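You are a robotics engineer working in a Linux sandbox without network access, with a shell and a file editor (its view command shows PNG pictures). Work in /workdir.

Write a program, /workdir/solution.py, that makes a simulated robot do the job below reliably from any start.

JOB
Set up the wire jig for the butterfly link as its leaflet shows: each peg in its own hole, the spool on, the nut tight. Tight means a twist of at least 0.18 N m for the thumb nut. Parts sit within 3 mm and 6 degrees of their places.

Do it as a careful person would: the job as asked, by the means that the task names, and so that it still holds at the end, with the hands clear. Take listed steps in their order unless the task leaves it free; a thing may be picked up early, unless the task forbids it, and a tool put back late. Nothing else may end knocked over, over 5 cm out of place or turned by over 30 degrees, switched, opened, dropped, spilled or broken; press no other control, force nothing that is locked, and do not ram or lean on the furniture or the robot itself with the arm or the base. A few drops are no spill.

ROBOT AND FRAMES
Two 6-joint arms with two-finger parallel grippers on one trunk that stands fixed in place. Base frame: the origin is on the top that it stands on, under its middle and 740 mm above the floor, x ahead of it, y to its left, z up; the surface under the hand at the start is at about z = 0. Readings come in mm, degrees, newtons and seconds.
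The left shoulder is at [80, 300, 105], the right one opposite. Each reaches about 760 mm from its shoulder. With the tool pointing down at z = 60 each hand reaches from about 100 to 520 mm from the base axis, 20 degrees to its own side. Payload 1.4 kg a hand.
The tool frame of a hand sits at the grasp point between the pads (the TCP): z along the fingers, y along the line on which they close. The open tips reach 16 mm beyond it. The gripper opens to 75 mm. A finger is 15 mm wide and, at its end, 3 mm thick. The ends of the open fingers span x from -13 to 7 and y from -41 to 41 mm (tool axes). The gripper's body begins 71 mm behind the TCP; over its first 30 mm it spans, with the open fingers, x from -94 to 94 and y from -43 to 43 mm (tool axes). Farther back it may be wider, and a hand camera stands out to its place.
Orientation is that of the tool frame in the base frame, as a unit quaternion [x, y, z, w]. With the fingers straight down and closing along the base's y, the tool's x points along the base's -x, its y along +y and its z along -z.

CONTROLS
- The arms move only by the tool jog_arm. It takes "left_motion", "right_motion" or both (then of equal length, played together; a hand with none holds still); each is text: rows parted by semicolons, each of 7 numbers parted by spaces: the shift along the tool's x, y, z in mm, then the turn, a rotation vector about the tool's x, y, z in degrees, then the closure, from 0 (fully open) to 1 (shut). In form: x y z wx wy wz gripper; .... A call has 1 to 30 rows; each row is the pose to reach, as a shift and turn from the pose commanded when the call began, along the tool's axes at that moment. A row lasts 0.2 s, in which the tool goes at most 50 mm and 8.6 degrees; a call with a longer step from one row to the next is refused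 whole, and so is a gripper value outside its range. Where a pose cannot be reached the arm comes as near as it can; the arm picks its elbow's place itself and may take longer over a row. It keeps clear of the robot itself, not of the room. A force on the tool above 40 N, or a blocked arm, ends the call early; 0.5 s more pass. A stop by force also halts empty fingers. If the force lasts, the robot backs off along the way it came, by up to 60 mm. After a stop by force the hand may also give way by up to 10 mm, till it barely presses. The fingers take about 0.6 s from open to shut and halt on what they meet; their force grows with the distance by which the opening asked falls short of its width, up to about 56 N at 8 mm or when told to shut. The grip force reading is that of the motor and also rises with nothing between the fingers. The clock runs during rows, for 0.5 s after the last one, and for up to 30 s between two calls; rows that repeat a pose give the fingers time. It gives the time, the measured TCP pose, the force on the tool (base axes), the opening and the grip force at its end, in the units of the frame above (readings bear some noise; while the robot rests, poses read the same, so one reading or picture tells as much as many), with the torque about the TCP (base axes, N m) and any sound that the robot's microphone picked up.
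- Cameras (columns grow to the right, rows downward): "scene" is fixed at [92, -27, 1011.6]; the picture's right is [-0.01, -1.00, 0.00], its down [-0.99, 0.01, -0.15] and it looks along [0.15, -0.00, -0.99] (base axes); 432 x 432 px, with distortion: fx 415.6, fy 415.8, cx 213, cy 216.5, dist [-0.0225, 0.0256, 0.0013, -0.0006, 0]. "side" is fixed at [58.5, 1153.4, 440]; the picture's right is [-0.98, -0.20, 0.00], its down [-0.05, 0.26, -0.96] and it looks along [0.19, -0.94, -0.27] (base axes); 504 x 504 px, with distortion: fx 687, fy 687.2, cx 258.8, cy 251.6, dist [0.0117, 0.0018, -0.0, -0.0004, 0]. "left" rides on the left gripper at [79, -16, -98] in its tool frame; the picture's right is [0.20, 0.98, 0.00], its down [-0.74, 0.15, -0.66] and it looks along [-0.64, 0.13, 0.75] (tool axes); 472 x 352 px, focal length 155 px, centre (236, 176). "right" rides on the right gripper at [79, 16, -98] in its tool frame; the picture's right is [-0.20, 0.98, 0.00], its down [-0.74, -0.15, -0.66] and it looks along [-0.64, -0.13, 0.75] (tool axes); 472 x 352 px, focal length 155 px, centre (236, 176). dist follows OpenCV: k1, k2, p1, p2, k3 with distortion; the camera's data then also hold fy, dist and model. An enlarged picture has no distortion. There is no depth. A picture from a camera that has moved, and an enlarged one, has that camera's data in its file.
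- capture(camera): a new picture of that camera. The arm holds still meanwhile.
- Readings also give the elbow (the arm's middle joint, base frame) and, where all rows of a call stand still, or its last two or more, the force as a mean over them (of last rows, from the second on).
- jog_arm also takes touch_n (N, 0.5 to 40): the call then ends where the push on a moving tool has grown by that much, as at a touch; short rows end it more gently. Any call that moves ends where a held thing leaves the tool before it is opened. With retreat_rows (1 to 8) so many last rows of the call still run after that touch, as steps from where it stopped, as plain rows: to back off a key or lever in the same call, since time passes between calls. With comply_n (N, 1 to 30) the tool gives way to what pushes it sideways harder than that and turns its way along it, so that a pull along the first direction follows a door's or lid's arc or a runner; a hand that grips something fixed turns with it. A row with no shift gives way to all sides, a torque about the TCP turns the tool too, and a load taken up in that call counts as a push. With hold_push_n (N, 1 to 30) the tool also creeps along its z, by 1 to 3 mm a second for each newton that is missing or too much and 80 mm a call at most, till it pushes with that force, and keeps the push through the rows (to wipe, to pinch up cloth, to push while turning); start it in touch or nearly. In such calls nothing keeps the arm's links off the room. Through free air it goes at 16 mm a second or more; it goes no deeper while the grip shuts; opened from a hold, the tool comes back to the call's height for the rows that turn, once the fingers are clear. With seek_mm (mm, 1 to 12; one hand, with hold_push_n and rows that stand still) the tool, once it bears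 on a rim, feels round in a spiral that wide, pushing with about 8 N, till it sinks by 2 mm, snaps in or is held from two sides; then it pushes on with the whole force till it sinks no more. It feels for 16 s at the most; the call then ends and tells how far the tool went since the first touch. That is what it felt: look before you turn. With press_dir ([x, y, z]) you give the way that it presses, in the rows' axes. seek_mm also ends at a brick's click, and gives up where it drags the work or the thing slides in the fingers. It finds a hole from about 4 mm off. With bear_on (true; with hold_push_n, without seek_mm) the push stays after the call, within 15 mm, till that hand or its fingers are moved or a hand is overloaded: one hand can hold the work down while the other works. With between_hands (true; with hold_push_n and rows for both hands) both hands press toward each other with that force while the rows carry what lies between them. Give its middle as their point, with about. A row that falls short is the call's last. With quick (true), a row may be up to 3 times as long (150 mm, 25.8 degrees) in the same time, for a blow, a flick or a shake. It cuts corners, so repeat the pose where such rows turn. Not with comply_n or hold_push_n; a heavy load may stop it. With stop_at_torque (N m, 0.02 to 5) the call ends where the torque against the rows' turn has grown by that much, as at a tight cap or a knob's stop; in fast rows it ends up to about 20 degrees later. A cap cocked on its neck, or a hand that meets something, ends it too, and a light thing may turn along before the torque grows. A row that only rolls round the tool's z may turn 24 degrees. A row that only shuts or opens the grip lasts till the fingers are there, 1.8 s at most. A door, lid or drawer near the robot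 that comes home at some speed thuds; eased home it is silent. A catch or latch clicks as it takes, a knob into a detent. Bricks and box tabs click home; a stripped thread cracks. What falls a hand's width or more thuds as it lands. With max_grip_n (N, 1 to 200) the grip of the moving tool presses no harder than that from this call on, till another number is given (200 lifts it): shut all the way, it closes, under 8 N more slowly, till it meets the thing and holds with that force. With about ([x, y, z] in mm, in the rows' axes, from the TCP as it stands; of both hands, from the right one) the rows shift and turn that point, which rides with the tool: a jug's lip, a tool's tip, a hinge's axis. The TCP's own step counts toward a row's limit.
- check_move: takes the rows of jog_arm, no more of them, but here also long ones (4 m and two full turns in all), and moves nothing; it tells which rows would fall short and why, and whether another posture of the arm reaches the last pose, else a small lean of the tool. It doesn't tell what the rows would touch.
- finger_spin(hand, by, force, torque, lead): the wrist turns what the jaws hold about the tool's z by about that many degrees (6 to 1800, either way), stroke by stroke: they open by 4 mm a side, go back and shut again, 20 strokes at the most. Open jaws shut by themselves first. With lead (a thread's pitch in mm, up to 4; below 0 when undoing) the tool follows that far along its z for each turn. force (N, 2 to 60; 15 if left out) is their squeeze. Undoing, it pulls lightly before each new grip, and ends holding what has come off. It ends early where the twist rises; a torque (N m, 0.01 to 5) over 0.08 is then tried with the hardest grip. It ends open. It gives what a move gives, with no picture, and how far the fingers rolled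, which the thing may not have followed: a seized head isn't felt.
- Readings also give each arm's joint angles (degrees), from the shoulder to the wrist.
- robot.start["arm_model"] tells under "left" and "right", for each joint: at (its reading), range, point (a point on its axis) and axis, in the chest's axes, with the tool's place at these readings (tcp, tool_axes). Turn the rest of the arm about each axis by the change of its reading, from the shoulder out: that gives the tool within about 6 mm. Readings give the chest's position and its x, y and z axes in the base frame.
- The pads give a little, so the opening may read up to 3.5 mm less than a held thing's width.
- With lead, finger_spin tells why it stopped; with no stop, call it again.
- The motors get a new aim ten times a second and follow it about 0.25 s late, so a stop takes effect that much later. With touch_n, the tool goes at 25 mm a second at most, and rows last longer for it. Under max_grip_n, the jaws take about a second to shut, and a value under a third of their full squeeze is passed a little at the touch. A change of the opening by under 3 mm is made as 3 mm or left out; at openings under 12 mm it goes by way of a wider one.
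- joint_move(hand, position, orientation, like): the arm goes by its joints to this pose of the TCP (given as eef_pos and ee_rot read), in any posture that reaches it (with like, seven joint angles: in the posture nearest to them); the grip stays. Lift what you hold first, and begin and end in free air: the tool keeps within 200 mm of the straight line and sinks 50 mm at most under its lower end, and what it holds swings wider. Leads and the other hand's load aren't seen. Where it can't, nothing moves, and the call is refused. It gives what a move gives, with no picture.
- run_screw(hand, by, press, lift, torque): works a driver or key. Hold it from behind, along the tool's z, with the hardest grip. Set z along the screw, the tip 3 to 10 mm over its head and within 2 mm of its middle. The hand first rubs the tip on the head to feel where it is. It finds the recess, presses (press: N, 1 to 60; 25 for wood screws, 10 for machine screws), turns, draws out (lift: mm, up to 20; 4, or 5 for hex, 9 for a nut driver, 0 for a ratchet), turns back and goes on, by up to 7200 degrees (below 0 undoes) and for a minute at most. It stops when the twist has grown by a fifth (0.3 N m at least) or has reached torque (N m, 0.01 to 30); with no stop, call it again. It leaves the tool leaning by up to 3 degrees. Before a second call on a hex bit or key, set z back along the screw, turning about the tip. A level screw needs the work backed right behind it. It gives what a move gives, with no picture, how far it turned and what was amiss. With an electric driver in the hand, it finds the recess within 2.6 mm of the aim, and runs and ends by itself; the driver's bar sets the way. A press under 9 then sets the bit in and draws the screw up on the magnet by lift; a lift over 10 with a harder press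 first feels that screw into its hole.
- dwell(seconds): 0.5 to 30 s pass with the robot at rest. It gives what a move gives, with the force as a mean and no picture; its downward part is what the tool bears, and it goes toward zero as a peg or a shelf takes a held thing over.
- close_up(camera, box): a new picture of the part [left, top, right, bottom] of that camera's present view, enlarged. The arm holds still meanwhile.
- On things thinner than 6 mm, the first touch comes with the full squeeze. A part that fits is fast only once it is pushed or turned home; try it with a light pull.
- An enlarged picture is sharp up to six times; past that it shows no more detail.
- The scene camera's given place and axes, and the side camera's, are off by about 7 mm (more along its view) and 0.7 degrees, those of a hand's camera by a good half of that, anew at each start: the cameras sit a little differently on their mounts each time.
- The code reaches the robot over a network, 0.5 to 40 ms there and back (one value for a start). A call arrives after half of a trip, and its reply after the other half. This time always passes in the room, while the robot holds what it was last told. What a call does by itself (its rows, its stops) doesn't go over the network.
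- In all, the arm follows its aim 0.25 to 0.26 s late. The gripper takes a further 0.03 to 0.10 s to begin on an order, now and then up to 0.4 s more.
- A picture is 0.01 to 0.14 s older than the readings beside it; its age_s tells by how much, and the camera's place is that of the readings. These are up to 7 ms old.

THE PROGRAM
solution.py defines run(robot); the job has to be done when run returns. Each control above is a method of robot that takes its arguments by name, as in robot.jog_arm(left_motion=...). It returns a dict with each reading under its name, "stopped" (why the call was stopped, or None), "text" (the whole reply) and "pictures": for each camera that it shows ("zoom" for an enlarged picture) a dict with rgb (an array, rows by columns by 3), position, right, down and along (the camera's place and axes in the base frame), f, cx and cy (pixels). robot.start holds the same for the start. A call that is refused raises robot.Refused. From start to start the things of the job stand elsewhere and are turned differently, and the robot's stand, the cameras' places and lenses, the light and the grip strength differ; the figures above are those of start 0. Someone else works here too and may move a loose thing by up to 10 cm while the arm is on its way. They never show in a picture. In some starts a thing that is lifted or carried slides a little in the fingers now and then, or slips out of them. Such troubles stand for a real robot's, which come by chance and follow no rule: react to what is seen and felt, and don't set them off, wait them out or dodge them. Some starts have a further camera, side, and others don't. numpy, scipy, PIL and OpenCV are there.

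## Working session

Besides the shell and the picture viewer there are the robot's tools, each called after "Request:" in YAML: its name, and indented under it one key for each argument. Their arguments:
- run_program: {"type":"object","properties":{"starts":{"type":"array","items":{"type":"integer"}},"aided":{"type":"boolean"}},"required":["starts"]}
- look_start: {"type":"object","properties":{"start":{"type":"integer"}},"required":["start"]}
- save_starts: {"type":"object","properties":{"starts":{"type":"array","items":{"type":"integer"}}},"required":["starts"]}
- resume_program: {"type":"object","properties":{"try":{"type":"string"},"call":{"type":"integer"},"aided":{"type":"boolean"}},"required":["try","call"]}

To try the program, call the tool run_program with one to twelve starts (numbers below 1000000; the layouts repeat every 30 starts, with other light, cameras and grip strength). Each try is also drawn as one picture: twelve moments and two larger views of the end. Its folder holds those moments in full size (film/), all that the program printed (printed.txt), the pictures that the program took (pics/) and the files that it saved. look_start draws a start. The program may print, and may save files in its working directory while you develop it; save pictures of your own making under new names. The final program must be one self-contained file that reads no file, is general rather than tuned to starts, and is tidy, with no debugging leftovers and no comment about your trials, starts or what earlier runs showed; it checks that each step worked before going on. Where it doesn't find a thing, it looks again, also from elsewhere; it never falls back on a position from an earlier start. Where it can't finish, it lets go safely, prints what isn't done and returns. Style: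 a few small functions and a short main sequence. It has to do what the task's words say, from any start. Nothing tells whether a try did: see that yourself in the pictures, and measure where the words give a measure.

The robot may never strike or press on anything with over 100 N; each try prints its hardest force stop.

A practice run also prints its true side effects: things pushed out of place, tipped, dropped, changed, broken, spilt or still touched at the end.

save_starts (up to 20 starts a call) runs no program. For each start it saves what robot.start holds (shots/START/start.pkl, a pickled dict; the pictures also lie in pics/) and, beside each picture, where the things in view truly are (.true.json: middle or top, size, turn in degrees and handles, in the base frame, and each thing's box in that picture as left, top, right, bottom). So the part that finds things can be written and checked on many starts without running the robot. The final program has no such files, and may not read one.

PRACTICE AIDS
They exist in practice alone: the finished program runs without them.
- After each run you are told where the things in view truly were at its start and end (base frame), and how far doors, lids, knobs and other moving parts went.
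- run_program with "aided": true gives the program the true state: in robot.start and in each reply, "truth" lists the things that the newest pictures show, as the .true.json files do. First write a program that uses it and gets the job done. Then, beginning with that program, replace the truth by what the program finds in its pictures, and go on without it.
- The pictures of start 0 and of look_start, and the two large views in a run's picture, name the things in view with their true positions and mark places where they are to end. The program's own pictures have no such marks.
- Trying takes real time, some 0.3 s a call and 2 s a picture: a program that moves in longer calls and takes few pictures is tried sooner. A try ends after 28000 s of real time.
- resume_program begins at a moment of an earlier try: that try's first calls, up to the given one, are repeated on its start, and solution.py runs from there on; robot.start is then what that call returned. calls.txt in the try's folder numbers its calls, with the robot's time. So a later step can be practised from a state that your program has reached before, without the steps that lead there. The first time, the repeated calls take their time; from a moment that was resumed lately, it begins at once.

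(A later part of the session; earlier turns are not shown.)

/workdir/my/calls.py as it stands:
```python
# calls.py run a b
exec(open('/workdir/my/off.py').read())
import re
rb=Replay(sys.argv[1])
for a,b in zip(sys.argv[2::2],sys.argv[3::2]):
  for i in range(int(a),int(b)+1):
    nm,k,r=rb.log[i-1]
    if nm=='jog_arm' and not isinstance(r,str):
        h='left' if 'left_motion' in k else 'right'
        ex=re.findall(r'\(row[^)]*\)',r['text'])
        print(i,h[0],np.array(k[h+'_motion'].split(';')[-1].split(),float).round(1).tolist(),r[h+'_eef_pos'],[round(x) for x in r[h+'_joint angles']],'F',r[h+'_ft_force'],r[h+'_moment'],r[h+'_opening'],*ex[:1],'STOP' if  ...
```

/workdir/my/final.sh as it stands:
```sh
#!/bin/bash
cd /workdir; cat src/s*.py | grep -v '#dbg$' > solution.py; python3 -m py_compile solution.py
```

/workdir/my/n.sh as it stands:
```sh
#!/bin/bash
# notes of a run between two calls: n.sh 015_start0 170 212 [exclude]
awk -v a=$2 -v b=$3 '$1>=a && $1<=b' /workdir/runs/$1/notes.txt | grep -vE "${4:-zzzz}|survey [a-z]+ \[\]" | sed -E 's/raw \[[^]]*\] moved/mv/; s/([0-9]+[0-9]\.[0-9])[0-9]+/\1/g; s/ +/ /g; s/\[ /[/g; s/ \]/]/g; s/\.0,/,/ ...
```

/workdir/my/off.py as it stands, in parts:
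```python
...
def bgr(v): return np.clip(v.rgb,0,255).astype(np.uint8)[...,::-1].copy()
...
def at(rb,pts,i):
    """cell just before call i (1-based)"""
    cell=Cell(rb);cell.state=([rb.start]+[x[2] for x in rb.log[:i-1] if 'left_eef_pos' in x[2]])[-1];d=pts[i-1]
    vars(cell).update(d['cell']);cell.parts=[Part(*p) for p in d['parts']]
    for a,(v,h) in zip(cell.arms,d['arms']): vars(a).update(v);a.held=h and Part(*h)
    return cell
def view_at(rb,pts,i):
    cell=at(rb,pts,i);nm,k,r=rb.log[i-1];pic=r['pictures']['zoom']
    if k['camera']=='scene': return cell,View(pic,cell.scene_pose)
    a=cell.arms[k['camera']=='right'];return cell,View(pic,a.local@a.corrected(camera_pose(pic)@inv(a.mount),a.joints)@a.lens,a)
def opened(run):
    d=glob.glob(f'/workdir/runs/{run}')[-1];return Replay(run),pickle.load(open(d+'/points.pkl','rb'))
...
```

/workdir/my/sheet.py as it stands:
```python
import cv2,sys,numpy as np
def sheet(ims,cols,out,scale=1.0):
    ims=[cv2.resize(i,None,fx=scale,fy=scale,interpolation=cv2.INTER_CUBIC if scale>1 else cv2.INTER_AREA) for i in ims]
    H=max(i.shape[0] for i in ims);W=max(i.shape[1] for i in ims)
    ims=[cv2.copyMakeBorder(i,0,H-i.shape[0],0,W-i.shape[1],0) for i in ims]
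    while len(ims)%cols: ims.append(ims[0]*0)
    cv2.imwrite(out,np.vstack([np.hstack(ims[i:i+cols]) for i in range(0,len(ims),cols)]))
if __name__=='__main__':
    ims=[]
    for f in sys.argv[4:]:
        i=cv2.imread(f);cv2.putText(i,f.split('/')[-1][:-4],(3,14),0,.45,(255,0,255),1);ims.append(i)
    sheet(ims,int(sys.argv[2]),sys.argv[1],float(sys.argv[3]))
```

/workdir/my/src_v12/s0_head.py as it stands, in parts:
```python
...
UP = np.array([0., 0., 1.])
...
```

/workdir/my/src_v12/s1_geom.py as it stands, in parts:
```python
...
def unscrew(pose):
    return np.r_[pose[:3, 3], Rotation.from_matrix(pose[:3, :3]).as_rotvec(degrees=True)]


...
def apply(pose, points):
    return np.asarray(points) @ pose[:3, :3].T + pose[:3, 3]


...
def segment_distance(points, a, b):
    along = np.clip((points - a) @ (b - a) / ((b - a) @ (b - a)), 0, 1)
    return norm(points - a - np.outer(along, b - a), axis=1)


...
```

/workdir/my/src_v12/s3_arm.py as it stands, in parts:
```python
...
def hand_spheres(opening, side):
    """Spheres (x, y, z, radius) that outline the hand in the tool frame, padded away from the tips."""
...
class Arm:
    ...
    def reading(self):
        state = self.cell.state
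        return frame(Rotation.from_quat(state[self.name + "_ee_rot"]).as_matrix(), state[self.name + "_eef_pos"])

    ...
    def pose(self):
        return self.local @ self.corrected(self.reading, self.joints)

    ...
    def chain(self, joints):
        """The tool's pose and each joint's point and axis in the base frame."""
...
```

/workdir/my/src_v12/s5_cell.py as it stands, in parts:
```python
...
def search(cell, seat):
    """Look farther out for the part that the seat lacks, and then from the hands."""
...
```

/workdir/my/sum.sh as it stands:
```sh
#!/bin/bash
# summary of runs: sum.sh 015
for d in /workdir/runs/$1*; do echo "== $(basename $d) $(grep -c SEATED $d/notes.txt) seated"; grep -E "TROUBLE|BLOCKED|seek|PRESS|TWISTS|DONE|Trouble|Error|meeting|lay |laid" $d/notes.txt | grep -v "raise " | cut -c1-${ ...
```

Request:
run_program:
  starts: [3035,3061,3073,3037,3086,3025,3004,3027,3045,3087]

```text
start 3035: the program ran to its end; ended at 1595 s after 1133 calls; force stops 0; side effects: none; picture: runs/048_start3035/film.png
truly, at the start (base frame, mm): small blue peg middle [176.0, -178.0, 15.0], turned -115.0 degrees; small blue peg middle [195.0, -206.0, 15.0], turned -140.0 degrees; small blue peg middle [291.0, 122.0, 25.0], turned -23.0 degrees; small blue peg middle [239.0, -318.0, 7.0], turned -52.0 degrees; medium red peg middle [310.0, 164.0, 25.0], turned 101.0 degrees; medium red peg middle [443.0, -230.0, 15.0], turned 35.0 degrees; large yellow peg middle [345.0, -342.0, 15.0], turned 5.0 degrees; large yellow peg middle [414.0, 11.0, 25.0], turned -141.0 degrees; copper wire spool middle [170.0, 174.0, 25.0], turned -20.0 degrees; brake collar middle [147.0, 82.0, 15.0], turned -146.0 degrees; thumb nut middle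 [-10.0, 87.0, 7.0], turned 14.0 degrees; short beige ring cone middle [294.0, 509.0, 28.0], turned -55.0 degrees; tall beige ring cone middle [293.0, 563.0, 40.0], turned -55.0 degrees; tall brown ring cone middle [356.0, 472.0, 40.0], turned -55.0 degrees; short brown ring cone middle [357.0, 418.0, 28.0], turned -55.0 degrees; teal t-shirt middle [579.0, -469.0, 36.0], its own corners (two of the hem, then the upper outer ends) [[628.0, -531.0, 5.0], [580.0, -476.0, 5.0], [632.0, -372.0, 5.0], [547.0, -557.0, 5.0]], the middle of its top edge [551.0, -386.0, 9.0], 20% lying open
truly, at the end (base frame, mm): small blue peg middle [248.0, -68.0, 32.0], turned -104.0 degrees; small blue peg middle [278.0, -48.0, 32.0], turned -110.0 degrees; small blue peg middle [203.0, -34.0, 32.0], turned -70.0 degrees; small blue peg middle [264.0, -123.0, 32.0], turned -27.0 degrees; medium red peg middle [209.0, -73.0, 32.0], turned 41.0 degrees; medium red peg middle [229.0, -103.0, 32.0], turned -144.0 degrees; large yellow peg middle [243.0, -28.0, 32.0], turned 79.0 degrees; large yellow peg middle [284.0, -88.0, 32.0], turned -172.0 degrees; copper wire spool middle [189.0, 18.0, 43.0], turned 55.0 degrees; brake collar middle [190.0, 18.0, 62.0], turned -163.0 degrees; thumb nut middle [189.0, 18.0, 74.0], turned 164.0 degrees; short beige ring cone middle [294.0, 509.0, 28.0], turned -55.0 degrees; tall beige ring cone middle [293.0, 563.0, 40.0], turned -55.0 degrees; tall brown ring cone middle [356.0, 472.0, 40.0], turned -55.0 degrees; short brown ring cone middle [357.0, 418.0, 28.0], turned -55.0 degrees; wire jig middle [230.0, -41.0, 46.0], turned -56.0 degrees
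Trying again: the left hand did not get there.
Trying again: the left hand did not get there.
Trying again: the left hand did not get there.

start 3061: the program ran to its end; ended at 1085 s after 789 calls; force stops 0; side effects: none; picture: runs/048_start3061/film.png
truly, at the start (base frame, mm): small blue peg middle [162.0, -128.0, 15.0], turned -103.0 degrees; small blue peg middle [235.0, -233.0, 25.0], turned 136.0 degrees; small blue peg middle [431.0, 82.0, 25.0], turned 102.0 degrees; small blue peg middle [197.0, -189.0, 15.0], turned 60.0 degrees; medium red peg middle [476.0, -127.0, 25.0], turned 105.0 degrees; medium red peg middle [448.0, -246.0, 20.0], turned 99.0 degrees; large yellow peg middle [226.0, -303.0, 15.0], turned -173.0 degrees; large yellow peg middle [419.0, 9.0, 25.0], turned 22.0 degrees; copper wire spool middle [369.0, 190.0, 25.0], turned -86.0 degrees; brake collar middle [294.0, 231.0, 15.0], turned -148.0 degrees; thumb nut middle [200.0, 141.0, 17.0], turned 8.0 degrees; short brown ring cone middle [636.0, 327.0, 28.0], turned -86.0 degrees; teal t-shirt middle [371.0, -549.0, 36.0], its own corners (two of the hem, then the upper outer ends) [[380.0, -627.0, 5.0], [368.0, -556.0, 5.0], [466.0, -493.0, 5.0], [297.0, -608.0, 5.0]], the middle of its top edge [388.0, -463.0, 9.0], 20% lying open; white basket middle [380.0, -551.0, 43.0], turned 4.0 degrees; green project board middle [341.0, -7.0, 13.0], turned -86.0 degrees; tall brown ring cone middle [663.0, 373.0, 40.0], turned -86.0 degrees
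truly, at the end (base frame, mm): small blue peg middle [329.0, -33.0, 32.0], turned -124.0 degrees; small blue peg middle [293.0, -35.0, 32.0], turned 166.0 degrees; small blue peg middle [278.0, -90.0, 32.0], turned 73.0 degrees; small blue peg middle [272.0, 18.0, 32.0], turned 17.0 degrees; medium red peg middle [256.0, -20.0, 32.0], turned 132.0 degrees; medium red peg middle [258.0, -56.0, 32.0], turned 27.0 degrees; large yellow peg middle [309.0, 2.0, 32.0], turned 170.0 degrees; large yellow peg middle [313.0, -70.0, 32.0], turned 7.0 degrees; copper wire spool middle [287.0, 69.0, 43.0], turned -75.0 degrees; brake collar middle [287.0, 69.0, 62.0], turned -134.0 degrees; thumb nut middle [287.0, 69.0, 74.0], turned 46.0 degrees; teal t-shirt middle [371.0, -549.0, 36.0], its own corners (two of the hem, then the upper outer ends) [[380.0, -627.0, 5.0], [368.0, -556.0, 5.0], [466.0, -493.0, 5.0], [297.0, -608.0, 5.0]], the middle of its top edge [388.0, -463.0, 9.0], 20% lying open; white basket middle [380.0, -551.0, 43.0], turned 4.0 degrees

start 3073: the program ran to its end; ended at 1329 s after 951 calls; force stops 0; side effects: none; picture: runs/048_start3073/film.png
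truly, at the start (base frame, mm): small blue peg middle [320.0, -246.0, 15.0], turned -76.0 degrees; small blue peg middle [275.0, -76.0, 18.0], turned -32.0 degrees; small blue peg middle [401.0, 87.0, 25.0], turned -60.0 degrees; small blue peg middle [234.0, -63.0, 25.0], turned 123.0 degrees; medium red peg middle [381.0, -14.0, 25.0], turned 76.0 degrees; medium red peg middle [394.0, -227.0, 10.0], turned -8.0 degrees; large yellow peg middle [282.0, -257.0, 15.0], turned -28.0 degrees; large yellow peg middle [472.0, 181.0, 25.0], turned -48.0 degrees; copper wire spool middle [348.0, 218.0, 25.0], turned 176.0 degrees; brake collar middle [335.0, 323.0, 9.0], turned 177.0 degrees; thumb nut middle [195.0, 211.0, 17.0], turned -33.0 degrees; teal t-shirt middle [407.0, -490.0, 36.0], its own corners (two of the hem, then the upper outer ends) [[421.0, -568.0, 5.0], [405.0, -497.0, 5.0], [500.0, -430.0, 5.0], [337.0, -553.0, 5.0]], the middle of its top edge [421.0, -404.0, 9.0], 20% lying open; white basket middle [417.0, -492.0, 43.0], turned 6.0 degrees; short brown ring cone middle [629.0, 397.0, 28.0], turned -84.0 degrees; wire jig middle [300.0, 51.0, 46.0], turned -84.0 degrees; wire jig leaflet middle [619.0, 79.0, 133.0], turned -84.0 degrees
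truly, at the end (base frame, mm): small blue peg middle [304.0, 19.0, 32.0], turned 11.0 degrees; small blue peg middle [292.0, -37.0, 32.0], turned 27.0 degrees; small blue peg middle [280.0, 71.0, 32.0], turned 5.0 degrees; small blue peg middle [340.0, 23.0, 32.0], turned -117.0 degrees; medium red peg middle [266.0, 33.0, 32.0], turned -35.0 degrees; medium red peg middle [270.0, -3.0, 32.0], turned 121.0 degrees; large yellow peg middle [318.0, 57.0, 32.0], turned -69.0 degrees; large yellow peg middle [326.0, -15.0, 32.0], turned -33.0 degrees; copper wire spool middle [292.0, 123.0, 43.0], turned -168.0 degrees; brake collar middle [293.0, 123.0, 62.0], turned 85.0 degrees; thumb nut middle [292.0, 123.0, 74.0], turned 48.0 degrees; teal t-shirt middle [407.0, -490.0, 36.0], its own corners (two of the hem, then the upper outer ends) [[421.0, -568.0, 5.0], [405.0, -497.0, 5.0], [500.0, -430.0, 5.0], [337.0, -553.0, 5.0]], the middle of its top edge [421.0, -404.0, 9.0], 20% lying open; white basket middle [417.0, -492.0, 43.0], turned 6.0 degrees; wire jig middle [301.0, 51.0, 46.0], turned -84.0 degrees
Trying again: the blue peg sits badly in the fingers.

start 3037: the program ran to its end; ended at 993 s after 717 calls; force stops 0; side effects: none; picture: runs/048_start3037/film.png
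truly, at the start (base frame, mm): small blue peg middle [318.0, -285.0, 15.0], turned 61.0 degrees; small blue peg middle [144.0, -83.0, 15.0], turned 136.0 degrees; small blue peg middle [468.0, -143.0, 25.0], turned 6.0 degrees; small blue peg middle [195.0, 33.0, 25.0], turned -167.0 degrees; medium red peg middle [359.0, -27.0, 25.0], turned -94.0 degrees; medium red peg middle [402.0, -226.0, 15.0], turned 151.0 degrees; large yellow peg middle [264.0, -201.0, 29.0], turned -88.0 degrees; large yellow peg middle [465.0, 18.0, 25.0], turned 6.0 degrees; copper wire spool middle [401.0, 194.0, 25.0], turned 149.0 degrees; brake collar middle [265.0, 311.0, 5.0], turned 1.0 degrees; thumb nut middle [218.0, 235.0, 17.0], turned 157.0 degrees; teal t-shirt middle [338.0, -505.0, 36.0], its own corners (two of the hem, then the upper outer ends) [[345.0, -584.0, 5.0], [335.0, -512.0, 5.0], [435.0, -453.0, 5.0], [263.0, -562.0, 5.0]], the middle of its top edge [359.0, -420.0, 9.0], 20% lying open; white basket middle [348.0, -508.0, 43.0], turned 2.0 degrees; short brown ring cone middle [633.0, 361.0, 28.0], turned -88.0 degrees; short white ring cone middle [653.0, -329.0, 28.0], turned -88.0 degrees; wire jig middle [277.0, 43.0, 46.0], turned -88.0 degrees
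truly, at the end (base frame, mm): small blue peg middle [259.0, 64.0, 32.0], turned 120.0 degrees; small blue peg middle [278.0, 10.0, 32.0], turned 166.0 degrees; small blue peg middle [262.0, -44.0, 32.0], turned -27.0 degrees; small blue peg middle [314.0, 11.0, 32.0], turned -146.0 degrees; medium red peg middle [242.0, 27.0, 32.0], turned -19.0 degrees; medium red peg middle [243.0, -8.0, 32.0], turned -164.0 degrees; large yellow peg middle [295.0, 47.0, 32.0], turned -59.0 degrees; large yellow peg middle [297.0, -25.0, 32.0], turned 7.0 degrees; copper wire spool middle [276.0, 115.0, 43.0], turned 170.0 degrees; brake collar middle [276.0, 116.0, 62.0], turned -113.0 degrees; thumb nut middle [275.0, 115.0, 74.0], turned 148.0 degrees; teal t-shirt middle [338.0, -505.0, 36.0], its own corners (two of the hem, then the upper outer ends) [[345.0, -584.0, 5.0], [335.0, -512.0, 5.0], [435.0, -453.0, 5.0], [263.0, -562.0, 5.0]], the middle of its top edge [359.0, -420.0, 9.0], 20% lying open; white basket middle [348.0, -508.0, 43.0], turned 2.0 degrees; wire jig middle [277.0, 43.0, 46.0], turned -89.0 degrees

start 3086: the program ran to its end; ended at 1150 s after 840 calls; force stops 0; side effects: none; picture: runs/048_start3086/film.png
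truly, at the start (base frame, mm): small blue peg middle [405.0, -363.0, 15.0], turned 141.0 degrees; small blue peg middle [159.0, -89.0, 7.0], turned 67.0 degrees; small blue peg middle [425.0, -18.0, 25.0], turned 93.0 degrees; small blue peg middle [185.0, -137.0, 15.0], turned -38.0 degrees; medium red peg middle [460.0, -99.0, 25.0], turned 69.0 degrees; medium red peg middle [458.0, -337.0, 15.0], turned -120.0 degrees; large yellow peg middle [293.0, -406.0, 13.0], turned -48.0 degrees; large yellow peg middle [469.0, -146.0, 25.0], turned 95.0 degrees; copper wire spool middle [382.0, 81.0, 25.0], turned -44.0 degrees; brake collar middle [227.0, 134.0, 15.0], turned -136.0 degrees; thumb nut middle [143.0, 113.0, 17.0], turned 52.0 degrees; short brown ring cone middle [563.0, 291.0, 28.0], turned -76.0 degrees; short beige ring cone middle [536.0, 398.0, 28.0], turned -76.0 degrees; tall brown ring cone middle [581.0, 342.0, 40.0], turned -76.0 degrees; green project board middle [333.0, -91.0, 13.0], turned -76.0 degrees; wire jig middle [282.0, -95.0, 46.0], turned -76.0 degrees
truly, at the end (base frame, mm): small blue peg middle [326.0, -118.0, 32.0], turned -128.0 degrees; small blue peg middle [286.0, -183.0, 32.0], turned 41.0 degrees; small blue peg middle [261.0, -78.0, 32.0], turned 108.0 degrees; small blue peg middle [291.0, -126.0, 32.0], turned -57.0 degrees; medium red peg middle [252.0, -117.0, 32.0], turned 48.0 degrees; medium red peg middle [260.0, -152.0, 32.0], turned 149.0 degrees; large yellow peg middle [317.0, -157.0, 32.0], turned 154.0 degrees; large yellow peg middle [300.0, -87.0, 32.0], turned 123.0 degrees; copper wire spool middle [266.0, -24.0, 43.0], turned 37.0 degrees; brake collar middle [266.0, -24.0, 62.0], turned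 -61.0 degrees; thumb nut middle [266.0, -24.0, 74.0], turned 131.0 degrees; green project board middle [333.0, -90.0, 13.0], turned -76.0 degrees; teal t-shirt middle [459.0, -618.0, 36.0], its own corners (two of the hem, then the upper outer ends) [[482.0, -693.0, 5.0], [457.0, -625.0, 5.0], [543.0, -546.0, 5.0], [397.0, -689.0, 5.0]], the middle of its top edge [461.0, -531.0, 9.0], 20% lying open; wire jig middle [283.0, -94.0, 46.0], turned -76.0 degrees; white basket middle [469.0, -618.0, 43.0], turned 14.0 degrees; short beige ring cone middle [536.0, 398.0, 28.0], turned -76.0 degrees

start 3025: the program ran to its end; ended at 1145 s after 832 calls; force stops 0; side effects: none; picture: runs/048_start3025/film.png
truly, at the start (base frame, mm): small blue peg middle [185.0, -91.0, 15.0], turned 10.0 degrees; small blue peg middle [328.0, -166.0, 15.0], turned 16.0 degrees; small blue peg middle [444.0, -80.0, 25.0], turned 10.0 degrees; small blue peg middle [213.0, 98.0, 15.0], turned -74.0 degrees; medium red peg middle [455.0, -33.0, 25.0], turned 174.0 degrees; medium red peg middle [359.0, -134.0, 29.0], turned -101.0 degrees; large yellow peg middle [245.0, -164.0, 15.0], turned -101.0 degrees; large yellow peg middle [429.0, -132.0, 25.0], turned -174.0 degrees; copper wire spool middle [488.0, 154.0, 25.0], turned 163.0 degrees; brake collar middle [483.0, 351.0, 13.0], turned -37.0 degrees; thumb nut middle [345.0, 395.0, 7.0], turned 53.0 degrees; teal t-shirt middle [267.0, -428.0, 36.0], its own corners (two of the hem, then the upper outer ends) [[257.0, -506.0, 5.0], [262.0, -434.0, 5.0], [373.0, -398.0, 5.0], [181.0, -467.0, 5.0]], the middle of its top edge [306.0, -350.0, 9.0], 20% lying open; wire jig middle [327.0, 120.0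, 46.0], turned -101.0 degrees; white basket middle [276.0, -432.0, 43.0], turned -11.0 degrees; short white ring cone middle [612.0, -324.0, 28.0], turned -101.0 degrees; short grey ring cone middle [591.0, -432.0, 28.0], turned -101.0 degrees
truly, at the end (base frame, mm): small blue peg middle [356.0, 82.0, 32.0], turned -22.0 degrees; small blue peg middle [292.0, 39.0, 32.0], turned -13.0 degrees; small blue peg middle [313.0, 145.0, 32.0], turned 40.0 degrees; small blue peg middle [320.0, 89.0, 32.0], turned -72.0 degrees; medium red peg middle [289.0, 113.0, 32.0], turned -139.0 degrees; medium red peg middle [282.0, 78.0, 32.0], turned -11.0 degrees; large yellow peg middle [331.0, 50.0, 32.0], turned 93.0 degrees; large yellow peg middle [345.0, 120.0, 32.0], turned -113.0 degrees; copper wire spool middle [340.0, 192.0, 43.0], turned 73.0 degrees; brake collar middle [341.0, 192.0, 62.0], turned 84.0 degrees; thumb nut middle [341.0, 192.0, 74.0], turned -31.0 degrees; teal t-shirt middle [267.0, -428.0, 36.0], its own corners (two of the hem, then the upper outer ends) [[257.0, -506.0, 5.0], [262.0, -434.0, 5.0], [373.0, -398.0, 5.0], [181.0, -467.0, 5.0]], the middle of its top edge [306.0, -350.0, 9.0], 20% lying open; white basket middle [276.0, -432.0, 43.0], turned -11.0 degrees; wire jig middle [327.0, 121.0, 46.0], turned -101.0 degrees
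Trying again: the yellow peg is not where it was.

start 3004: the program ran to its end; ended at 1074 s after 771 calls; force stops 0; side effects: none; picture: runs/048_start3004/film.png
truly, at the start (base frame, mm): small blue peg middle [248.0, -244.0, 15.0], turned 172.0 degrees; small blue peg middle [256.0, -166.0, 25.0], turned 123.0 degrees; small blue peg middle [366.0, -14.0, 25.0], turned 24.0 degrees; small blue peg middle [126.0, -71.0, 15.0], turned -1.0 degrees; medium red peg middle [404.0, -44.0, 25.0], turned 51.0 degrees; medium red peg middle [509.0, -86.0, 25.0], turned 17.0 degrees; large yellow peg middle [293.0, -282.0, 15.0], turned 107.0 degrees; large yellow peg middle [260.0, 148.0, 25.0], turned -121.0 degrees; copper wire spool middle [228.0, 221.0, 25.0], turned -16.0 degrees; brake collar middle [140.0, 244.0, 13.0], turned 153.0 degrees; thumb nut middle [65.0, 112.0, 17.0], turned -27.0 degrees; short brown ring cone middle [309.0, 451.0, 28.0], turned -50.0 degrees; wire jig leaflet middle [485.0, 171.0, 133.0], turned -50.0 degrees; tall brown ring cone middle [303.0, 505.0, 40.0], turned -50.0 degrees; teal t-shirt middle [612.0, -412.0, 36.0], its own corners (two of the hem, then the upper outer ends) [[666.0, -470.0, 5.0], [614.0, -419.0, 5.0], [656.0, -311.0, 5.0], [588.0, -503.0, 5.0]], the middle of its top edge [576.0, -333.0, 9.0], 20% lying open; white basket middle [621.0, -408.0, 43.0], turned 40.0 degrees
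truly, at the end (base frame, mm): small blue peg middle [246.0, -44.0, 32.0], turned -138.0 degrees; small blue peg middle [198.0, -14.0, 32.0], turned 136.0 degrees; small blue peg middle [267.0, -97.0, 32.0], turned 24.0 degrees; small blue peg middle [274.0, -21.0, 32.0], turned -20.0 degrees; medium red peg middle [207.0, -53.0, 32.0], turned 156.0 degrees; medium red peg middle [230.0, -81.0, 32.0], turned 32.0 degrees; large yellow peg middle [283.0, -60.0, 32.0], turned 123.0 degrees; large yellow peg middle [237.0, -5.0, 32.0], turned -135.0 degrees; copper wire spool middle [179.0, 37.0, 43.0], turned 50.0 degrees; brake collar middle [180.0, 37.0, 62.0], turned -154.0 degrees; thumb nut middle [179.0, 37.0, 74.0], turned 55.0 degrees; short beige ring cone middle [238.0, 535.0, 28.0], turned -50.0 degrees; short brown ring cone middle [309.0, 451.0, 28.0], turned -50.0 degrees; tall brown ring cone middle [303.0, 505.0, 40.0], turned -50.0 degrees; wire jig leaflet middle [485.0, 171.0, 133.0], turned -50.0 degrees

start 3027: the program ran to its end; ended at 1097 s after 796 calls; force stops 0; side effects: none; picture: runs/048_start3027/film.png
truly, at the start (base frame, mm): small blue peg middle [166.0, 57.0, 15.0], turned 171.0 degrees; small blue peg middle [228.0, -12.0, 25.0], turned 66.0 degrees; small blue peg middle [437.0, 103.0, 25.0], turned 142.0 degrees; small blue peg middle [218.0, 52.0, 25.0], turned 125.0 degrees; medium red peg middle [400.0, 173.0, 25.0], turned -159.0 degrees; medium red peg middle [365.0, -106.0, 10.0], turned -13.0 degrees; large yellow peg middle [232.0, -121.0, 15.0], turned -110.0 degrees; large yellow peg middle [472.0, -11.0, 25.0], turned -137.0 degrees; copper wire spool middle [452.0, 244.0,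 25.0], turned 154.0 degrees; brake collar middle [429.0, 407.0, 15.0], turned 75.0 degrees; thumb nut middle [205.0, 394.0, 7.0], turned 6.0 degrees; teal t-shirt middle [342.0, -365.0, 36.0], its own corners (two of the hem, then the upper outer ends) [[345.0, -444.0, 5.0], [339.0, -372.0, 5.0], [442.0, -318.0, 5.0], [264.0, -418.0, 5.0]], the middle of its top edge [367.0, -281.0, 9.0], 20% lying open; white basket middle [352.0, -368.0, 43.0], turned -1.0 degrees; wire jig middle [307.0, 185.0, 46.0], turned -91.0 degrees; green project board middle [357.0, 177.0, 13.0], turned -91.0 degrees; wire jig leaflet middle [628.0, 181.0, 133.0], turned -92.0 degrees
truly, at the end (base frame, mm): small blue peg middle [306.0, 153.0, 32.0], turned -160.0 degrees; small blue peg middle [289.0, 208.0, 32.0], turned 100.0 degrees; small blue peg middle [287.0, 100.0, 32.0], turned 126.0 degrees; small blue peg middle [342.0, 152.0, 32.0], turned 167.0 degrees; medium red peg middle [271.0, 172.0, 32.0], turned -90.0 degrees; medium red peg middle [270.0, 136.0, 32.0], turned 105.0 degrees; large yellow peg middle [325.0, 189.0, 32.0], turned -81.0 degrees; large yellow peg middle [324.0, 117.0, 32.0], turned -107.0 degrees; copper wire spool middle [308.0, 258.0, 43.0], turned -101.0 degrees; brake collar middle [308.0, 258.0, 62.0], turned -27.0 degrees; thumb nut middle [309.0, 258.0, 74.0], turned 0.0 degrees; teal t-shirt middle [342.0, -365.0, 36.0], its own corners (two of the hem, then the upper outer ends) [[345.0, -444.0, 5.0], [339.0, -372.0, 5.0], [442.0, -318.0, 5.0], [264.0, -418.0, 5.0]], the middle of its top edge [367.0, -281.0, 9.0], 20% lying open; white basket middle [352.0, -368.0, 43.0], turned -1.0 degrees; wire jig middle [307.0, 186.0, 46.0], turned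 -91.0 degrees; green project board middle [357.0, 177.0, 13.0], turned -91.0 degrees

start 3045: the program ran to its end; ended at 1150 s after 837 calls; force stops 0; side effects: none; picture: runs/048_start3045/film.png
truly, at the start (base frame, mm): small blue peg middle [179.0, -59.0, 15.0], turned 4.0 degrees; small blue peg middle [231.0, -83.0, 25.0], turned 61.0 degrees; small blue peg middle [469.0, -55.0, 25.0], turned 39.0 degrees; small blue peg middle [240.0, -45.0, 25.0], turned -154.0 degrees; medium red peg middle [457.0, 248.0, 25.0], turned 116.0 degrees; medium red peg middle [425.0, -130.0, 25.0], turned 42.0 degrees; large yellow peg middle [202.0, -141.0, 15.0], turned 63.0 degrees; large yellow peg middle [458.0, 168.0, 25.0], turned 40.0 degrees; copper wire spool middle [540.0, 281.0, 25.0], turned 106.0 degrees; brake collar middle [461.0, 349.0, 15.0], turned 137.0 degrees; thumb nut middle [320.0, 328.0, 17.0], turned -176.0 degrees; teal t-shirt middle [286.0, -420.0, 36.0], its own corners (two of the hem, then the upper outer ends) [[277.0, -499.0, 5.0], [281.0, -427.0, 5.0], [391.0, -389.0, 5.0], [201.0, -461.0, 5.0]], the middle of its top edge [323.0, -342.0, 9.0], 20% lying open; white basket middle [295.0, -425.0, 43.0], turned -10.0 degrees; wire jig middle [335.0, 129.0, 46.0], turned -100.0 degrees; short white ring cone middle [629.0, -311.0, 28.0], turned -100.0 degrees; green project board middle [383.0, 113.0, 13.0], turned -100.0 degrees
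truly, at the end (base frame, mm): small blue peg middle [329.0, 97.0, 32.0], turned 34.0 degrees; small blue peg middle [321.0, 153.0, 32.0], turned -148.0 degrees; small blue peg middle [303.0, 47.0, 32.0], turned 54.0 degrees; small blue peg middle [365.0, 91.0, 32.0], turned -141.0 degrees; medium red peg middle [297.0, 121.0, 32.0], turned 86.0 degrees; medium red peg middle [291.0, 85.0, 32.0], turned 132.0 degrees; large yellow peg middle [341.0, 59.0, 32.0], turned 92.0 degrees; large yellow peg middle [353.0, 130.0, 32.0], turned 25.0 degrees; copper wire spool middle [347.0, 201.0, 43.0], turned -163.0 degrees; brake collar middle [347.0, 200.0, 62.0], turned 121.0 degrees; thumb nut middle [347.0, 200.0, 74.0], turned 171.0 degrees; teal t-shirt middle [286.0, -420.0, 36.0], its own corners (two of the hem, then the upper outer ends) [[277.0, -499.0, 5.0], [281.0, -427.0, 5.0], [391.0, -389.0, 5.0], [201.0, -461.0, 5.0]], the middle of its top edge [323.0, -342.0, 9.0], 20% lying open; white basket middle [295.0, -425.0, 43.0], turned -10.0 degrees; wire jig middle [335.0, 129.0, 46.0], turned -100.0 degrees
Trying again: the spool is not in its place.

start 3087: the program ran to its end; ended at 1142 s after 841 calls; force stops 0; side effects: none; picture: runs/048_start3087/film.png
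truly, at the start (base frame, mm): small blue peg middle [166.0, 57.0, 15.0], turned 171.0 degrees; small blue peg middle [228.0, -12.0, 25.0], turned 66.0 degrees; small blue peg middle [437.0, 103.0, 25.0], turned 142.0 degrees; small blue peg middle [218.0, 52.0, 25.0], turned 125.0 degrees; medium red peg middle [400.0, 173.0, 25.0], turned -159.0 degrees; medium red peg middle [365.0, -106.0, 10.0], turned -13.0 degrees; large yellow peg middle [232.0, -121.0, 15.0], turned -110.0 degrees; large yellow peg middle [472.0, -11.0, 25.0], turned -137.0 degrees; copper wire spool middle [452.0, 244.0, 25.0], turned 154.0 degrees; brake collar middle [429.0, 407.0, 15.0], turned 75.0 degrees; thumb nut middle [205.0, 394.0, 7.0], turned 6.0 degrees; teal t-shirt middle [342.0, -365.0, 36.0], its own corners (two of the hem, then the upper outer ends) [[345.0, -444.0, 5.0], [339.0, -372.0, 5.0], [442.0, -318.0, 5.0], [264.0, -418.0, 5.0]], the middle of its top edge [367.0, -281.0, 9.0], 20% lying open; white basket middle [352.0, -368.0, 43.0], turned -1.0 degrees; wire jig middle [307.0, 185.0, 46.0], turned -91.0 degrees; green project board middle [357.0, 177.0, 13.0], turned -91.0 degrees; wire jig leaflet middle [628.0, 181.0, 133.0], turned -92.0 degrees
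truly, at the end (base frame, mm): small blue peg middle [307.0, 153.0, 32.0], turned -159.0 degrees; small blue peg middle [290.0, 207.0, 32.0], turned 111.0 degrees; small blue peg middle [287.0, 99.0, 32.0], turned 127.0 degrees; small blue peg middle [342.0, 152.0, 32.0], turned 167.0 degrees; medium red peg middle [271.0, 172.0, 32.0], turned -84.0 degrees; medium red peg middle [270.0, 136.0, 32.0], turned 118.0 degrees; large yellow peg middle [326.0, 188.0, 32.0], turned -81.0 degrees; large yellow peg middle [324.0, 116.0, 32.0], turned -106.0 degrees; copper wire spool middle [309.0, 258.0, 43.0], turned 61.0 degrees; brake collar middle [309.0, 258.0, 62.0], turned -26.0 degrees; thumb nut middle [309.0, 258.0, 74.0], turned 1.0 degrees; teal t-shirt middle [342.0, -365.0, 36.0], its own corners (two of the hem, then the upper outer ends) [[345.0, -444.0, 5.0], [339.0, -372.0, 5.0], [442.0, -318.0, 5.0], [264.0, -418.0, 5.0]], the middle of its top edge [367.0, -281.0, 9.0], 20% lying open; white basket middle [352.0, -368.0, 43.0], turned -1.0 degrees; wire jig middle [307.0, 185.0, 46.0], turned -91.0 degrees; green project board middle [357.0, 177.0, 13.0], turned -91.0 degrees
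```

```bash
cd /workdir && cp my/final_v2.py solution.py; r=$(ls runs | tail -1); my/sum.sh ${r:0:3} 110 | grep -vE "meeting|lay |laid" | sed -E 's/TWISTS ([0-9.]+) .*, ([0-9.]+)\]?$/TW \1 \2/'
```

```text
== 048_start3004 13 seated
763 TW 0.31 0.32
771 DONE
== 048_start3025 14 seated
338 TROUBLE the yellow peg is not where it was
826 TW 0.31 0.33
832 DONE
== 048_start3027 13 seated
790 TWISTS 0.32 [0, 0.1, 0.11, 0.03, 0.02, -0.09, -0.02, 0.06, 0.18, 0.23, 0.28, 0.25, 0.28, 0.33, 0.3, 0.34, 
796 DONE
== 048_start3035 16 seated
710 TROUBLE the left hand did not get there
777 TROUBLE the left hand did not get there
844 TROUBLE the left hand did not get there
1002 BLOCKED [0.83 0.91 1.7 ]
1003 seek [3.46 0.4  1.35] [-1.95  3.36  8.4 ]
1125 TW 0.32 0.38
1133 DONE
== 048_start3037 13 seated
711 TW 0.31 0.35
717 DONE
== 048_start3045 15 seated
544 TROUBLE the spool is not in its place
831 TW 0.32 0
837 DONE
== 048_start3061 13 seated
782 TWISTS 0.31 [0, 0.19, 0.23, 0.23, 0.18, 0.16, 0.11, 0.03, -0.01, -0.1, -0.04, 0.08, 0.17, 0.19, 0.26, 0.3,
789 DONE
== 048_start3073 14 seated
263 TROUBLE the blue peg sits badly in the fingers
945 TW 0.32 0.38
951 DONE
== 048_start3086 13 seated
833 TW 0.31 0.36
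840 DONE
== 048_start3087 13 seated
835 TW 0.30 0.36
841 DONE
```

```bash
cd /workdir && my/final.sh && cp solution.py my/final_v3.py; grep TWISTS runs/048_start3045/notes.txt; my/n.sh 048_start3035 690 1010 'down|still|jig|SEATED' | head -42; my/n.sh 048_start3045 530 575 'down|still|survey'; my/n.sh 048_start3025 330 365 'down|still|jig|survey [bcnrs]'; my/n.sh 048_start3073 250 300 'down|still|jig|survey [ycnrs]'
```

```text
831 TWISTS 0.32 [0, 0.2, 0.26, 0.21, 0.18, 0.15, 0.11, 0.07, 0.05, -0.04, 0.08, 0.06, 0.17, 0.32, 0.3, 0.35, 0.33]
694 sight nut [-241.9 -132.7 4.5] raw 3.04 moved [1.1 -8.29 -2.5] tilt 179.9 turned 12.8 score 1.56
694 leeway 13.5
694 plan nut [-243.0 -124.4 4.5] 180 left cost 11.6 1.92 hold [1 0 21.6] [0 0 1.] open 22.0 [116.2 -14 129.9 67.0 88.9 -101.7]
703 sight nut [-237.4 -130.7 4.5] raw 7.43 moved [5.6 -6.28 0.] tilt 179.8 turned 0.08 score 1.87
703 leeway 16.8
710 TROUBLE the left hand did not get there
733 survey nut [([-243,-124,10.0],0,1.28),([-96,53,41.0],90,0.11),([57,-21,41.0],90,0.02),([-104,10,41.0],90,-0.11)]
740 plan nut [-242.7 -124.3 9.5] 0 left cost 7.22 5.12 hold [0.5 0 12.] [-0 0 -1.] open 39.4 [116.0 -13.6 130.7 65.9 88.9 -102.4]
754 sight nut [-237.5 -131.0 4.5] raw 7.60 moved [5.2 -6.79 -5.] tilt 179.8 turned 179.8 score 1.94
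754 leeway 1.15
754 plan nut [-242.7 -124.3 4.5] 180 left cost 14.6 4.88 hold [1 -0 21.6] [0 -0 1.] open 22.0 [116.2 -14.0 129.9 67.0 89.0 -102.1]
757 sight nut [-238.6 -128.8 4.5] raw 8.88 moved [4.05 -4.56 -0.] tilt 179.9 turned 0.04 score 1.92
757 leeway 20.8
765 sight nut [-243.1 -124.4 4.74] raw 5.02 moved [-0.44 -0.14 0.24] tilt 179.9 turned 0.07 score 1.90
777 TROUBLE the left hand did not get there
800 survey nut [([-243,-124,10.0],0,1.27),([-96,53,41.0],90,0.11),([-104,7,41.0],90,-0.12),([57,-22,41.0],90,0.02)]
807 plan nut [-242.7 -124.2 9.5] 0 left cost 16.2 14.1 hold [0.5 0 12.] [-0 0 -1.] open 39.4 [116.0 -13.6 130.7 65.9 88.9 -102.4]
821 sight nut [-236.6 -130.9 4.5] raw 6.31 moved [6.09 -6.66 -5.] tilt 179.8 turned 179.8 score 1.90
821 leeway -0.39
821 plan nut [-242.7 -124.2 4.5] 180 left cost 23.5 13.8 hold [1 -0 21.6] [0 -0 1.] open 22.0 [116.2 -14.0 129.9 67.0 89.0 -102.2]
824 sight nut [-238.3 -129.1 4.5] raw 9.56 moved [4.4 -4.91 0.] tilt 179.8 turned 0.01 score 1.89
824 leeway 20.0
832 sight nut [-243.0 -123.7 4.53] raw 4.48 moved [-0.34 0.5 0.03] tilt 179.9 turned 0.11 score 1.85
844 TROUBLE the left hand did not get there
867 survey nut [([-243,-124,10.0],0,1.27),([-96,53,41.0],90,0.11),([-353,-87,14.0],76,0.18),([57,-22,41.0],90,0.02)]
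874 plan nut [-242.7 -124.2 9.5] 0 left cost 19.3 1.55 hold [-0.5 0 13.7] [0.5 0 -0.87] open 39.4 [134.3 8.16 121.7 70.3 113.4 -50.2]
889 sight nut [-237.5 -126 4.5] raw 2.88 moved [5.17 -1.71 -5.] tilt 179.9 turned 179.9 score 1.22
889 leeway 3.77
889 plan nut [-242.7 -124.2 4.5] 180 left cost 22.4 5.21 hold [-0.87 0 15.7] [-0.34 -0 0.94] open 34.4 [129.5 1.42 124.2 66.8 106.3 -57.4]
892 sight nut [-237 -128.4 4.5] raw 10.7 moved [5.72 -4.2 0.] tilt 179.9 turned 0.05 score 1.57
892 leeway 6.10
895 sight nut [-243.4 -122.3 4.12] raw -4.16 moved [-0.74 1.93 -0.38] tilt 167.9 turned 12.0 score 1.50
899 sight nut [-243.4 -123.9 4.92] raw 8.93 moved [0.02 -1.63 0.8] tilt 179.8 turned 12.1 score 2.12
907 sight nut [-243.8 -123.0 4.71] raw 3.80 moved [-0.35 0.92 -0.21] tilt 179.8 turned 0.27 score 1.51
910 sight nut [-243.8 -123.0 4.71] raw 4.72 moved [-0.03 0.03 -0.01] tilt 179.8 turned 0.03 score 1.55
910 closing [-0.21 -0.37 0.39] [-0.33 0 0.94]
912 held [-1.16 0.13 16.0] mv [-0.08 0.13 -0.07] axis [-0.35 0.04 0.94] turned 2.52 score 1.21 open 23.2
913 lay [-65 110 14.5] [0 0 -1.] 3.09
933 laid [0.76 -2.81 -1.36]
935 plan nut [-65 110 14.5] 180 left cost 10.2 0.59 hold [1 0 21.6] [0 -0 1.] open 22.0 [42.6 22.7 88.3 71.0 89.2 4.25]
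939 sight nut [-61.4 113.4 14.5] raw 11.7 moved [3.51 3.42 0.] tilt 179.9 turned 0.04 score 1.89
939 leeway 248.9
539 jig 14 [-1.18 -1.6 -0.69 0 0.02 -0.19]
540 held [0.71 0.21 9.7] mv [0.17 -0.02 -0.29] axis [0.34 0.01 -0.94] turned 0.09 score 1.56 open 49.4
540 gap [-0.08 0.93 -1.08] [-4.67 -1.15 5.5]
543 jig 16 [0.64 0.39 0.85 -0.05 -0.06 0.1]
544 SEATED spool [-0.06 0.14 -2.73] 0.31 1.79
544 TROUBLE the spool is not in its place
547 jig moved [-0.34 0.28 0 0 0 -0.]
572 jig 23 [-2.21 -0.7 -1.26 0.53 -0.55 0.45]
573 SEATED spool [0.64 0.12 2.1] 0.17 2.06
573 plan spool [-72.0 0.64 43.] 0 left cost 8.03 5.52 hold [0.5 0 12.] [-0 -0 -1.] open 63.0 [26.3 5.91 105.1 69.5 89.6 -102.4]
331 SEATED yellow [0.02 0.17 -0.05] 0.33 1.53
331 plan yellow [294.5 -25.6 20.] 0 right cost 2.03 0.17 hold [0.5 0 12.] [-0.17 -0 -0.98] open 38.7 [37.3 -6.24 121.6 57.4 86.8 -24.2]
335 sight yellow [298.5 -23.2 20.] raw 18.4 moved [3.97 2.38 0.] tilt 0.15 turned 0.15 score 1.65
335 leeway 96.0
338 sight yellow [293.2 -30.4 19.7] raw 20.3 moved [-1.34 -4.74 -0.28] tilt 0.02 turned 0.13 score -0.33
338 TROUBLE the yellow peg is not where it was
361 survey yellow [([-273,-38,20.0],0,0.03),([349,-118,13.0],90,0.69)]
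253 sight blue [118.4 -40.2 20.3] raw 20.4 moved [0.34 -1.54 0.03] tilt 65.8 turned 0.26 score 0.90
258 sight blue [118.4 -40.7 20.2] raw 20.0 moved [0 -0.48 -0.09] tilt 65.9 turned 0.09 score 0.79
261 sight blue [117.9 -39.8 20.] raw 19.9 moved [-0.5 0.94 -0.26] tilt 66.0 turned 0.16 score 0.69
261 closing [-0.12 -0.13 0.08] [0.87 0 -0.5]
263 held [-3.88 1.88 14.3] mv [-4.52 1.88 0.29] axis [0.57 0.03 -0.82] turned 25.1 score 0.36 open 12.7
263 TROUBLE the blue peg sits badly in the fingers
264 lay [-65 110 17.] [-0.87 -0.5 0.] 2.88
277 laid [-1.77 -3.28 -0.9]
295 survey blue [([-66,113,17.0],90,0.97),([71,77,20.0],164,0.63),([293,59,7.0],90,0.3)]
```

```bash
cd /workdir && python3 my/calls.py 048_start3035 705 706 766 772 | cut -c1-230; my/n.sh 048_start3025 362 395 'down|still|jig|survey [bcnrs]'; python3 - <<'E'
import glob,re,numpy as np,collections
np.set_printoptions(precision=2,suppress=True)
Z=collections.defaultdict(list)
for f in glob.glob('/workdir/runs/0[234]*/notes.txt'):
    if int(f[14:17])<27: continue
    for l in open(f):
        m=re.search(r'SEATED (\w+) \[(.*)\] (\S+) (\S+)',l)
        if m and float(m[4])>.85:
            v=np.array(m[2].split(),float);Z[m[1]].append([np.hypot(*v[:2]),v[2],float(m[3]),float(m[4])])
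for k,v in Z.items():
    v=np.array(v);print(k,len(v),'xy',np.sort(v[:,0])[-3:],'z',np.sort(v[:,1])[:3],np.sort(v[:,1])[-3:],'tilt',np.sort(v[:,2])[-2:],'score',np.sort(v[:,3])[:3])
z=np.sort(np.array(Z['nut'])[:,1]);print(z[(z>.9)&(z<5)])
E
```

```text
705 l [5.8, 12.8, 19.2, -1.1, -0.4, -0.5, 0.7] [7.2, 98.8, 53.4] [116, -12, 0, 132, 64, 89, -102] F [-0.5, 0.3, 1.5] [0.03, -0.02, 0.01] 22.0 (row 3: the arm would meet the robot's body; short by 8.0 mm and 0.0 degrees) 
706 l [2.4, 4.2, 7.5, -0.4, -0.0, -0.2, 0.7] [7.1, 98.7, 53.4] [116, -12, 0, 132, 64, 89, -102] F [-1.5, 0.6, 0.7] [-0.03, 0.0, 0.04] 22.0 (row 1: the arm would meet the robot's body; short by 9.0 mm and 0.0 degrees) 
766 l [1.5, 0.6, 2.7, 0.0, 0.0, 0.0, 0.7] [6.6, 98.5, 51.3] [116, -12, 0, 132, 63, 89, -103] F [0.3, 0.3, 1.3] [0.02, 0.01, -0.03] 21.4 (row 1: the arm would meet the robot's body; short by 4.0 mm and 0.0 degrees) 
767 l [1.5, 0.6, 2.7, 0.0, 0.0, 0.0, 0.7] [6.6, 98.5, 51.3] [116, -12, 0, 132, 63, 89, -103] F [-0.3, -1.8, -0.4] [0.02, -0.02, 0.0] 21.4 
768 l [1.5, 0.6, 2.7, 0.0, 0.0, 0.0, 0.7] [6.6, 98.5, 51.3] [116, -12, 0, 132, 63, 89, -103] F [0.8, 0.5, 0.7] [-0.01, -0.02, -0.05] 21.4 (row 1: the arm would meet the robot's body; short by 4.0 mm and 0.0 degrees) 
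769 l [1.5, 0.6, 2.7, 0.0, 0.0, 0.0, 0.7] [6.6, 98.5, 51.3] [116, -12, 0, 132, 63, 89, -103] F [0.0, 0.2, 1.3] [0.0, 0.01, 0.02] 21.4 (row 2: the arm would meet the robot's body; short by 3.0 mm and 0.0 degrees) 
770 l [1.5, 0.6, 2.7, 0.0, 0.0, 0.0, 0.7] [6.6, 98.5, 51.3] [116, -12, 0, 132, 63, 89, -103] F [-0.5, 0.3, -0.1] [0.0, 0.02, -0.02] 21.4 (row 1: the arm would meet the robot's body; short by 3.0 mm and 0.0 degrees) 
771 l [1.5, 0.6, 2.7, 0.0, 0.0, 0.0, 0.7] [6.6, 98.5, 51.3] [116, -12, 0, 132, 63, 89, -103] F [0.9, -0.5, 0.0] [0.04, -0.03, -0.01] 21.4 (row 1: the arm would meet the robot's body; short by 3.0 mm and 0.0 degrees) 
772 l [2.4, 1.8, 10.5, -0.0, 0.1, -0.1, 0.7] [6.6, 98.5, 51.3] [116, -12, 0, 132, 63, 89, -103] F [0.2, -0.2, 1.5] [-0.02, 0.03, -0.02] 21.4 (row 1: the arm would meet the robot's body; short by 5.0 mm and 0.0 degrees) 
382 survey yellow [([349,-118,13.0],90,0.7)]
389 SEATED yellow [0.96 -0.35 -22.2] 1.98 -0.30
389 plan yellow [349.1 -118.3 13.] 90 right cost 9.01 0.31 hold [18.4 0 12.5] [1 -0 -0.] open 19.0 [33.6 -18.6 133.8 66.5 91.2 38.5]
blue 192 xy [0.42 0.42 0.43] z [-0.81 -0.31 -0.3 ] [0.7  0.84 0.88] tilt [1.02 1.09] score [1.36 1.45 1.49]
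yellow 96 xy [0.39 0.4  0.48] z [-0.83 -0.36 -0.25] [0.67 0.67 0.73] tilt [1.03 1.11] score [1.35 1.38 1.42]
red 96 xy [0.33 0.41 0.46] z [-0.64 -0.52 -0.4 ] [0.56 0.6  0.66] tilt [1.24 2.19] score [1.33 1.36 1.38]
spool 50 xy [0.83 0.85 0.86] z [-2.73 -2.44 -2.19] [0.7  1.07 2.1 ] tilt [0.51 0.55] score [1.67 1.78 1.79]
collar 49 xy [0.63 0.68 0.69] z [-1.85 -1.75 -1.54] [1.04 1.05 3.91] tilt [0.64 1.36] score [1.67 1.69 1.73]
nut 152 xy [0.54 0.55 1.13] z [-15.66 -14.88 -13.98] [7.63 7.78 8.09] tilt [2.14 2.26] score [1.21 1.23 1.25]
[]
```

```bash
cd /workdir && grep -A4 -E "SEATED collar.* 3\.91" runs/0*/notes.txt | cut -c1-130; cat > my/t95.py <<'E'
exec(open('/workdir/my/off.py').read())
rb,pts=opened('048_start3035');cell=at(rb,pts,769);a=cell.arms[0];H=hand_spheres(21.4,1);T,P,_=a.chain(a.joints);x=apply(T,H[:,:3])
for nm,p,q,r in [('upper',P[1],P[2],35),('sh',P[1],P[1]-UP,43),('foot',0*UP,40*UP,57),('trunk',0*UP,300*UP,45),('stand',a.points[0]+[9,-79,-25],a.points[0]+[9,79,-25],34)]:
    g=segment_distance(x,p,q)-r-H[:,3];print(nm,g.min().round(1),H[g.argmin()],x[g.argmin()])
print(unscrew(a.local),a.pose[:3,3],a.reading[:3,3],T[:3,3])
rb,pts=opened('048_start3025');ims=[cv2.resize(bgr(view_at(rb,pts,i)[1]),(400,300)) for i in (335,338,361)]
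cv2.imwrite('my/a.png',np.hstack(ims))
E
python3 my/t95.py; python3 my/calls.py 048_start3025 333 339 | cut -c1-200
```

```text
runs/028_start25/notes.txt:531 SEATED collar [ 0.23 -0.07  3.91] 1.36 2.18
runs/028_start25/notes.txt-531 TROUBLE the collar is not in its place
runs/028_start25/notes.txt-535 jig moved [-0.2   0.05  0.    0.    0.   -0.  ]
runs/028_start25/notes.txt-536 still [1.83, 1.84, 1.83, 1.85, 1.76, 1.77, 1.8, 1.83]
runs/028_start25/notes.txt-544 survey blue []
upper 87.8 [-82. -38. -73.  16.] [-34.16 175.14 128.74]
sh 79.8 [-82. -38. -73.  16.] [-34.16 175.14 128.74]
foot 22.0 [  7.    21.7  -16.     1.92] [-1.18 76.55 66.07]
trunk 7.7 [ -2.  38. -73.  16.] [-18.77  66.05 122.43]
stand 81.5 [-24.49 -21.7  -16.     1.92] [  1.14 130.03  69.23]
[-5.64  3.63 -3.85  0.    0.    0.  ] [-246.35 -124.43   46.73] [ 6.6 98.5 51.3] [ 6.94 98.8  51.41]
333 r [129.8, 6.3, -126.2, 4.0, 11.8, 8.3, 0.3] [303.5, -53.5, 116.6] [45, 10, 0, 95, 58, 83, -22] F [1.7, 1.7, 0.9] [0.03, -0.04, -0.04] 50.8 
334 r [135.3, 9.3, 2.7, 1.7, 10.2, 6.0, 0.3] [241.6, -173.9, 78.1] [37, -6, 0, 121, 60, 87, -24] F [-0.1, 0.4, 0.2] [0.0, 0.06, -0.02] 50.8 
336 r [0.0, 0.0, 0.0, 0.0, 0.0, 0.0, 0.5] [245.2, -171.2, 75.8] [37, -6, 0, 121, 59, 87, -24] F [-0.8, 0.1, 0.2] [0.03, 0.03, -0.01] 38.8 
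337 r [1.4, -4.0, 23.8, 0.5, -0.9, -0.4, 0.5] [250.1, -172.0, 52.3] [36, -5, 0, 125, 53, 87, -25] F [0.5, 0.5, 0.9] [0.01, 0.03, -0.01] 38.8 
339 r [0.0, 0.0, 0.0, 0.0, 0.0, 0.0, 0.4] [250.4, -172.0, 52.3] [36, -5, 0, 125, 53, 87, -25] F [0.6, -0.1, -0.3] [-0.01, 0.07, -0.04] 44.8 
```

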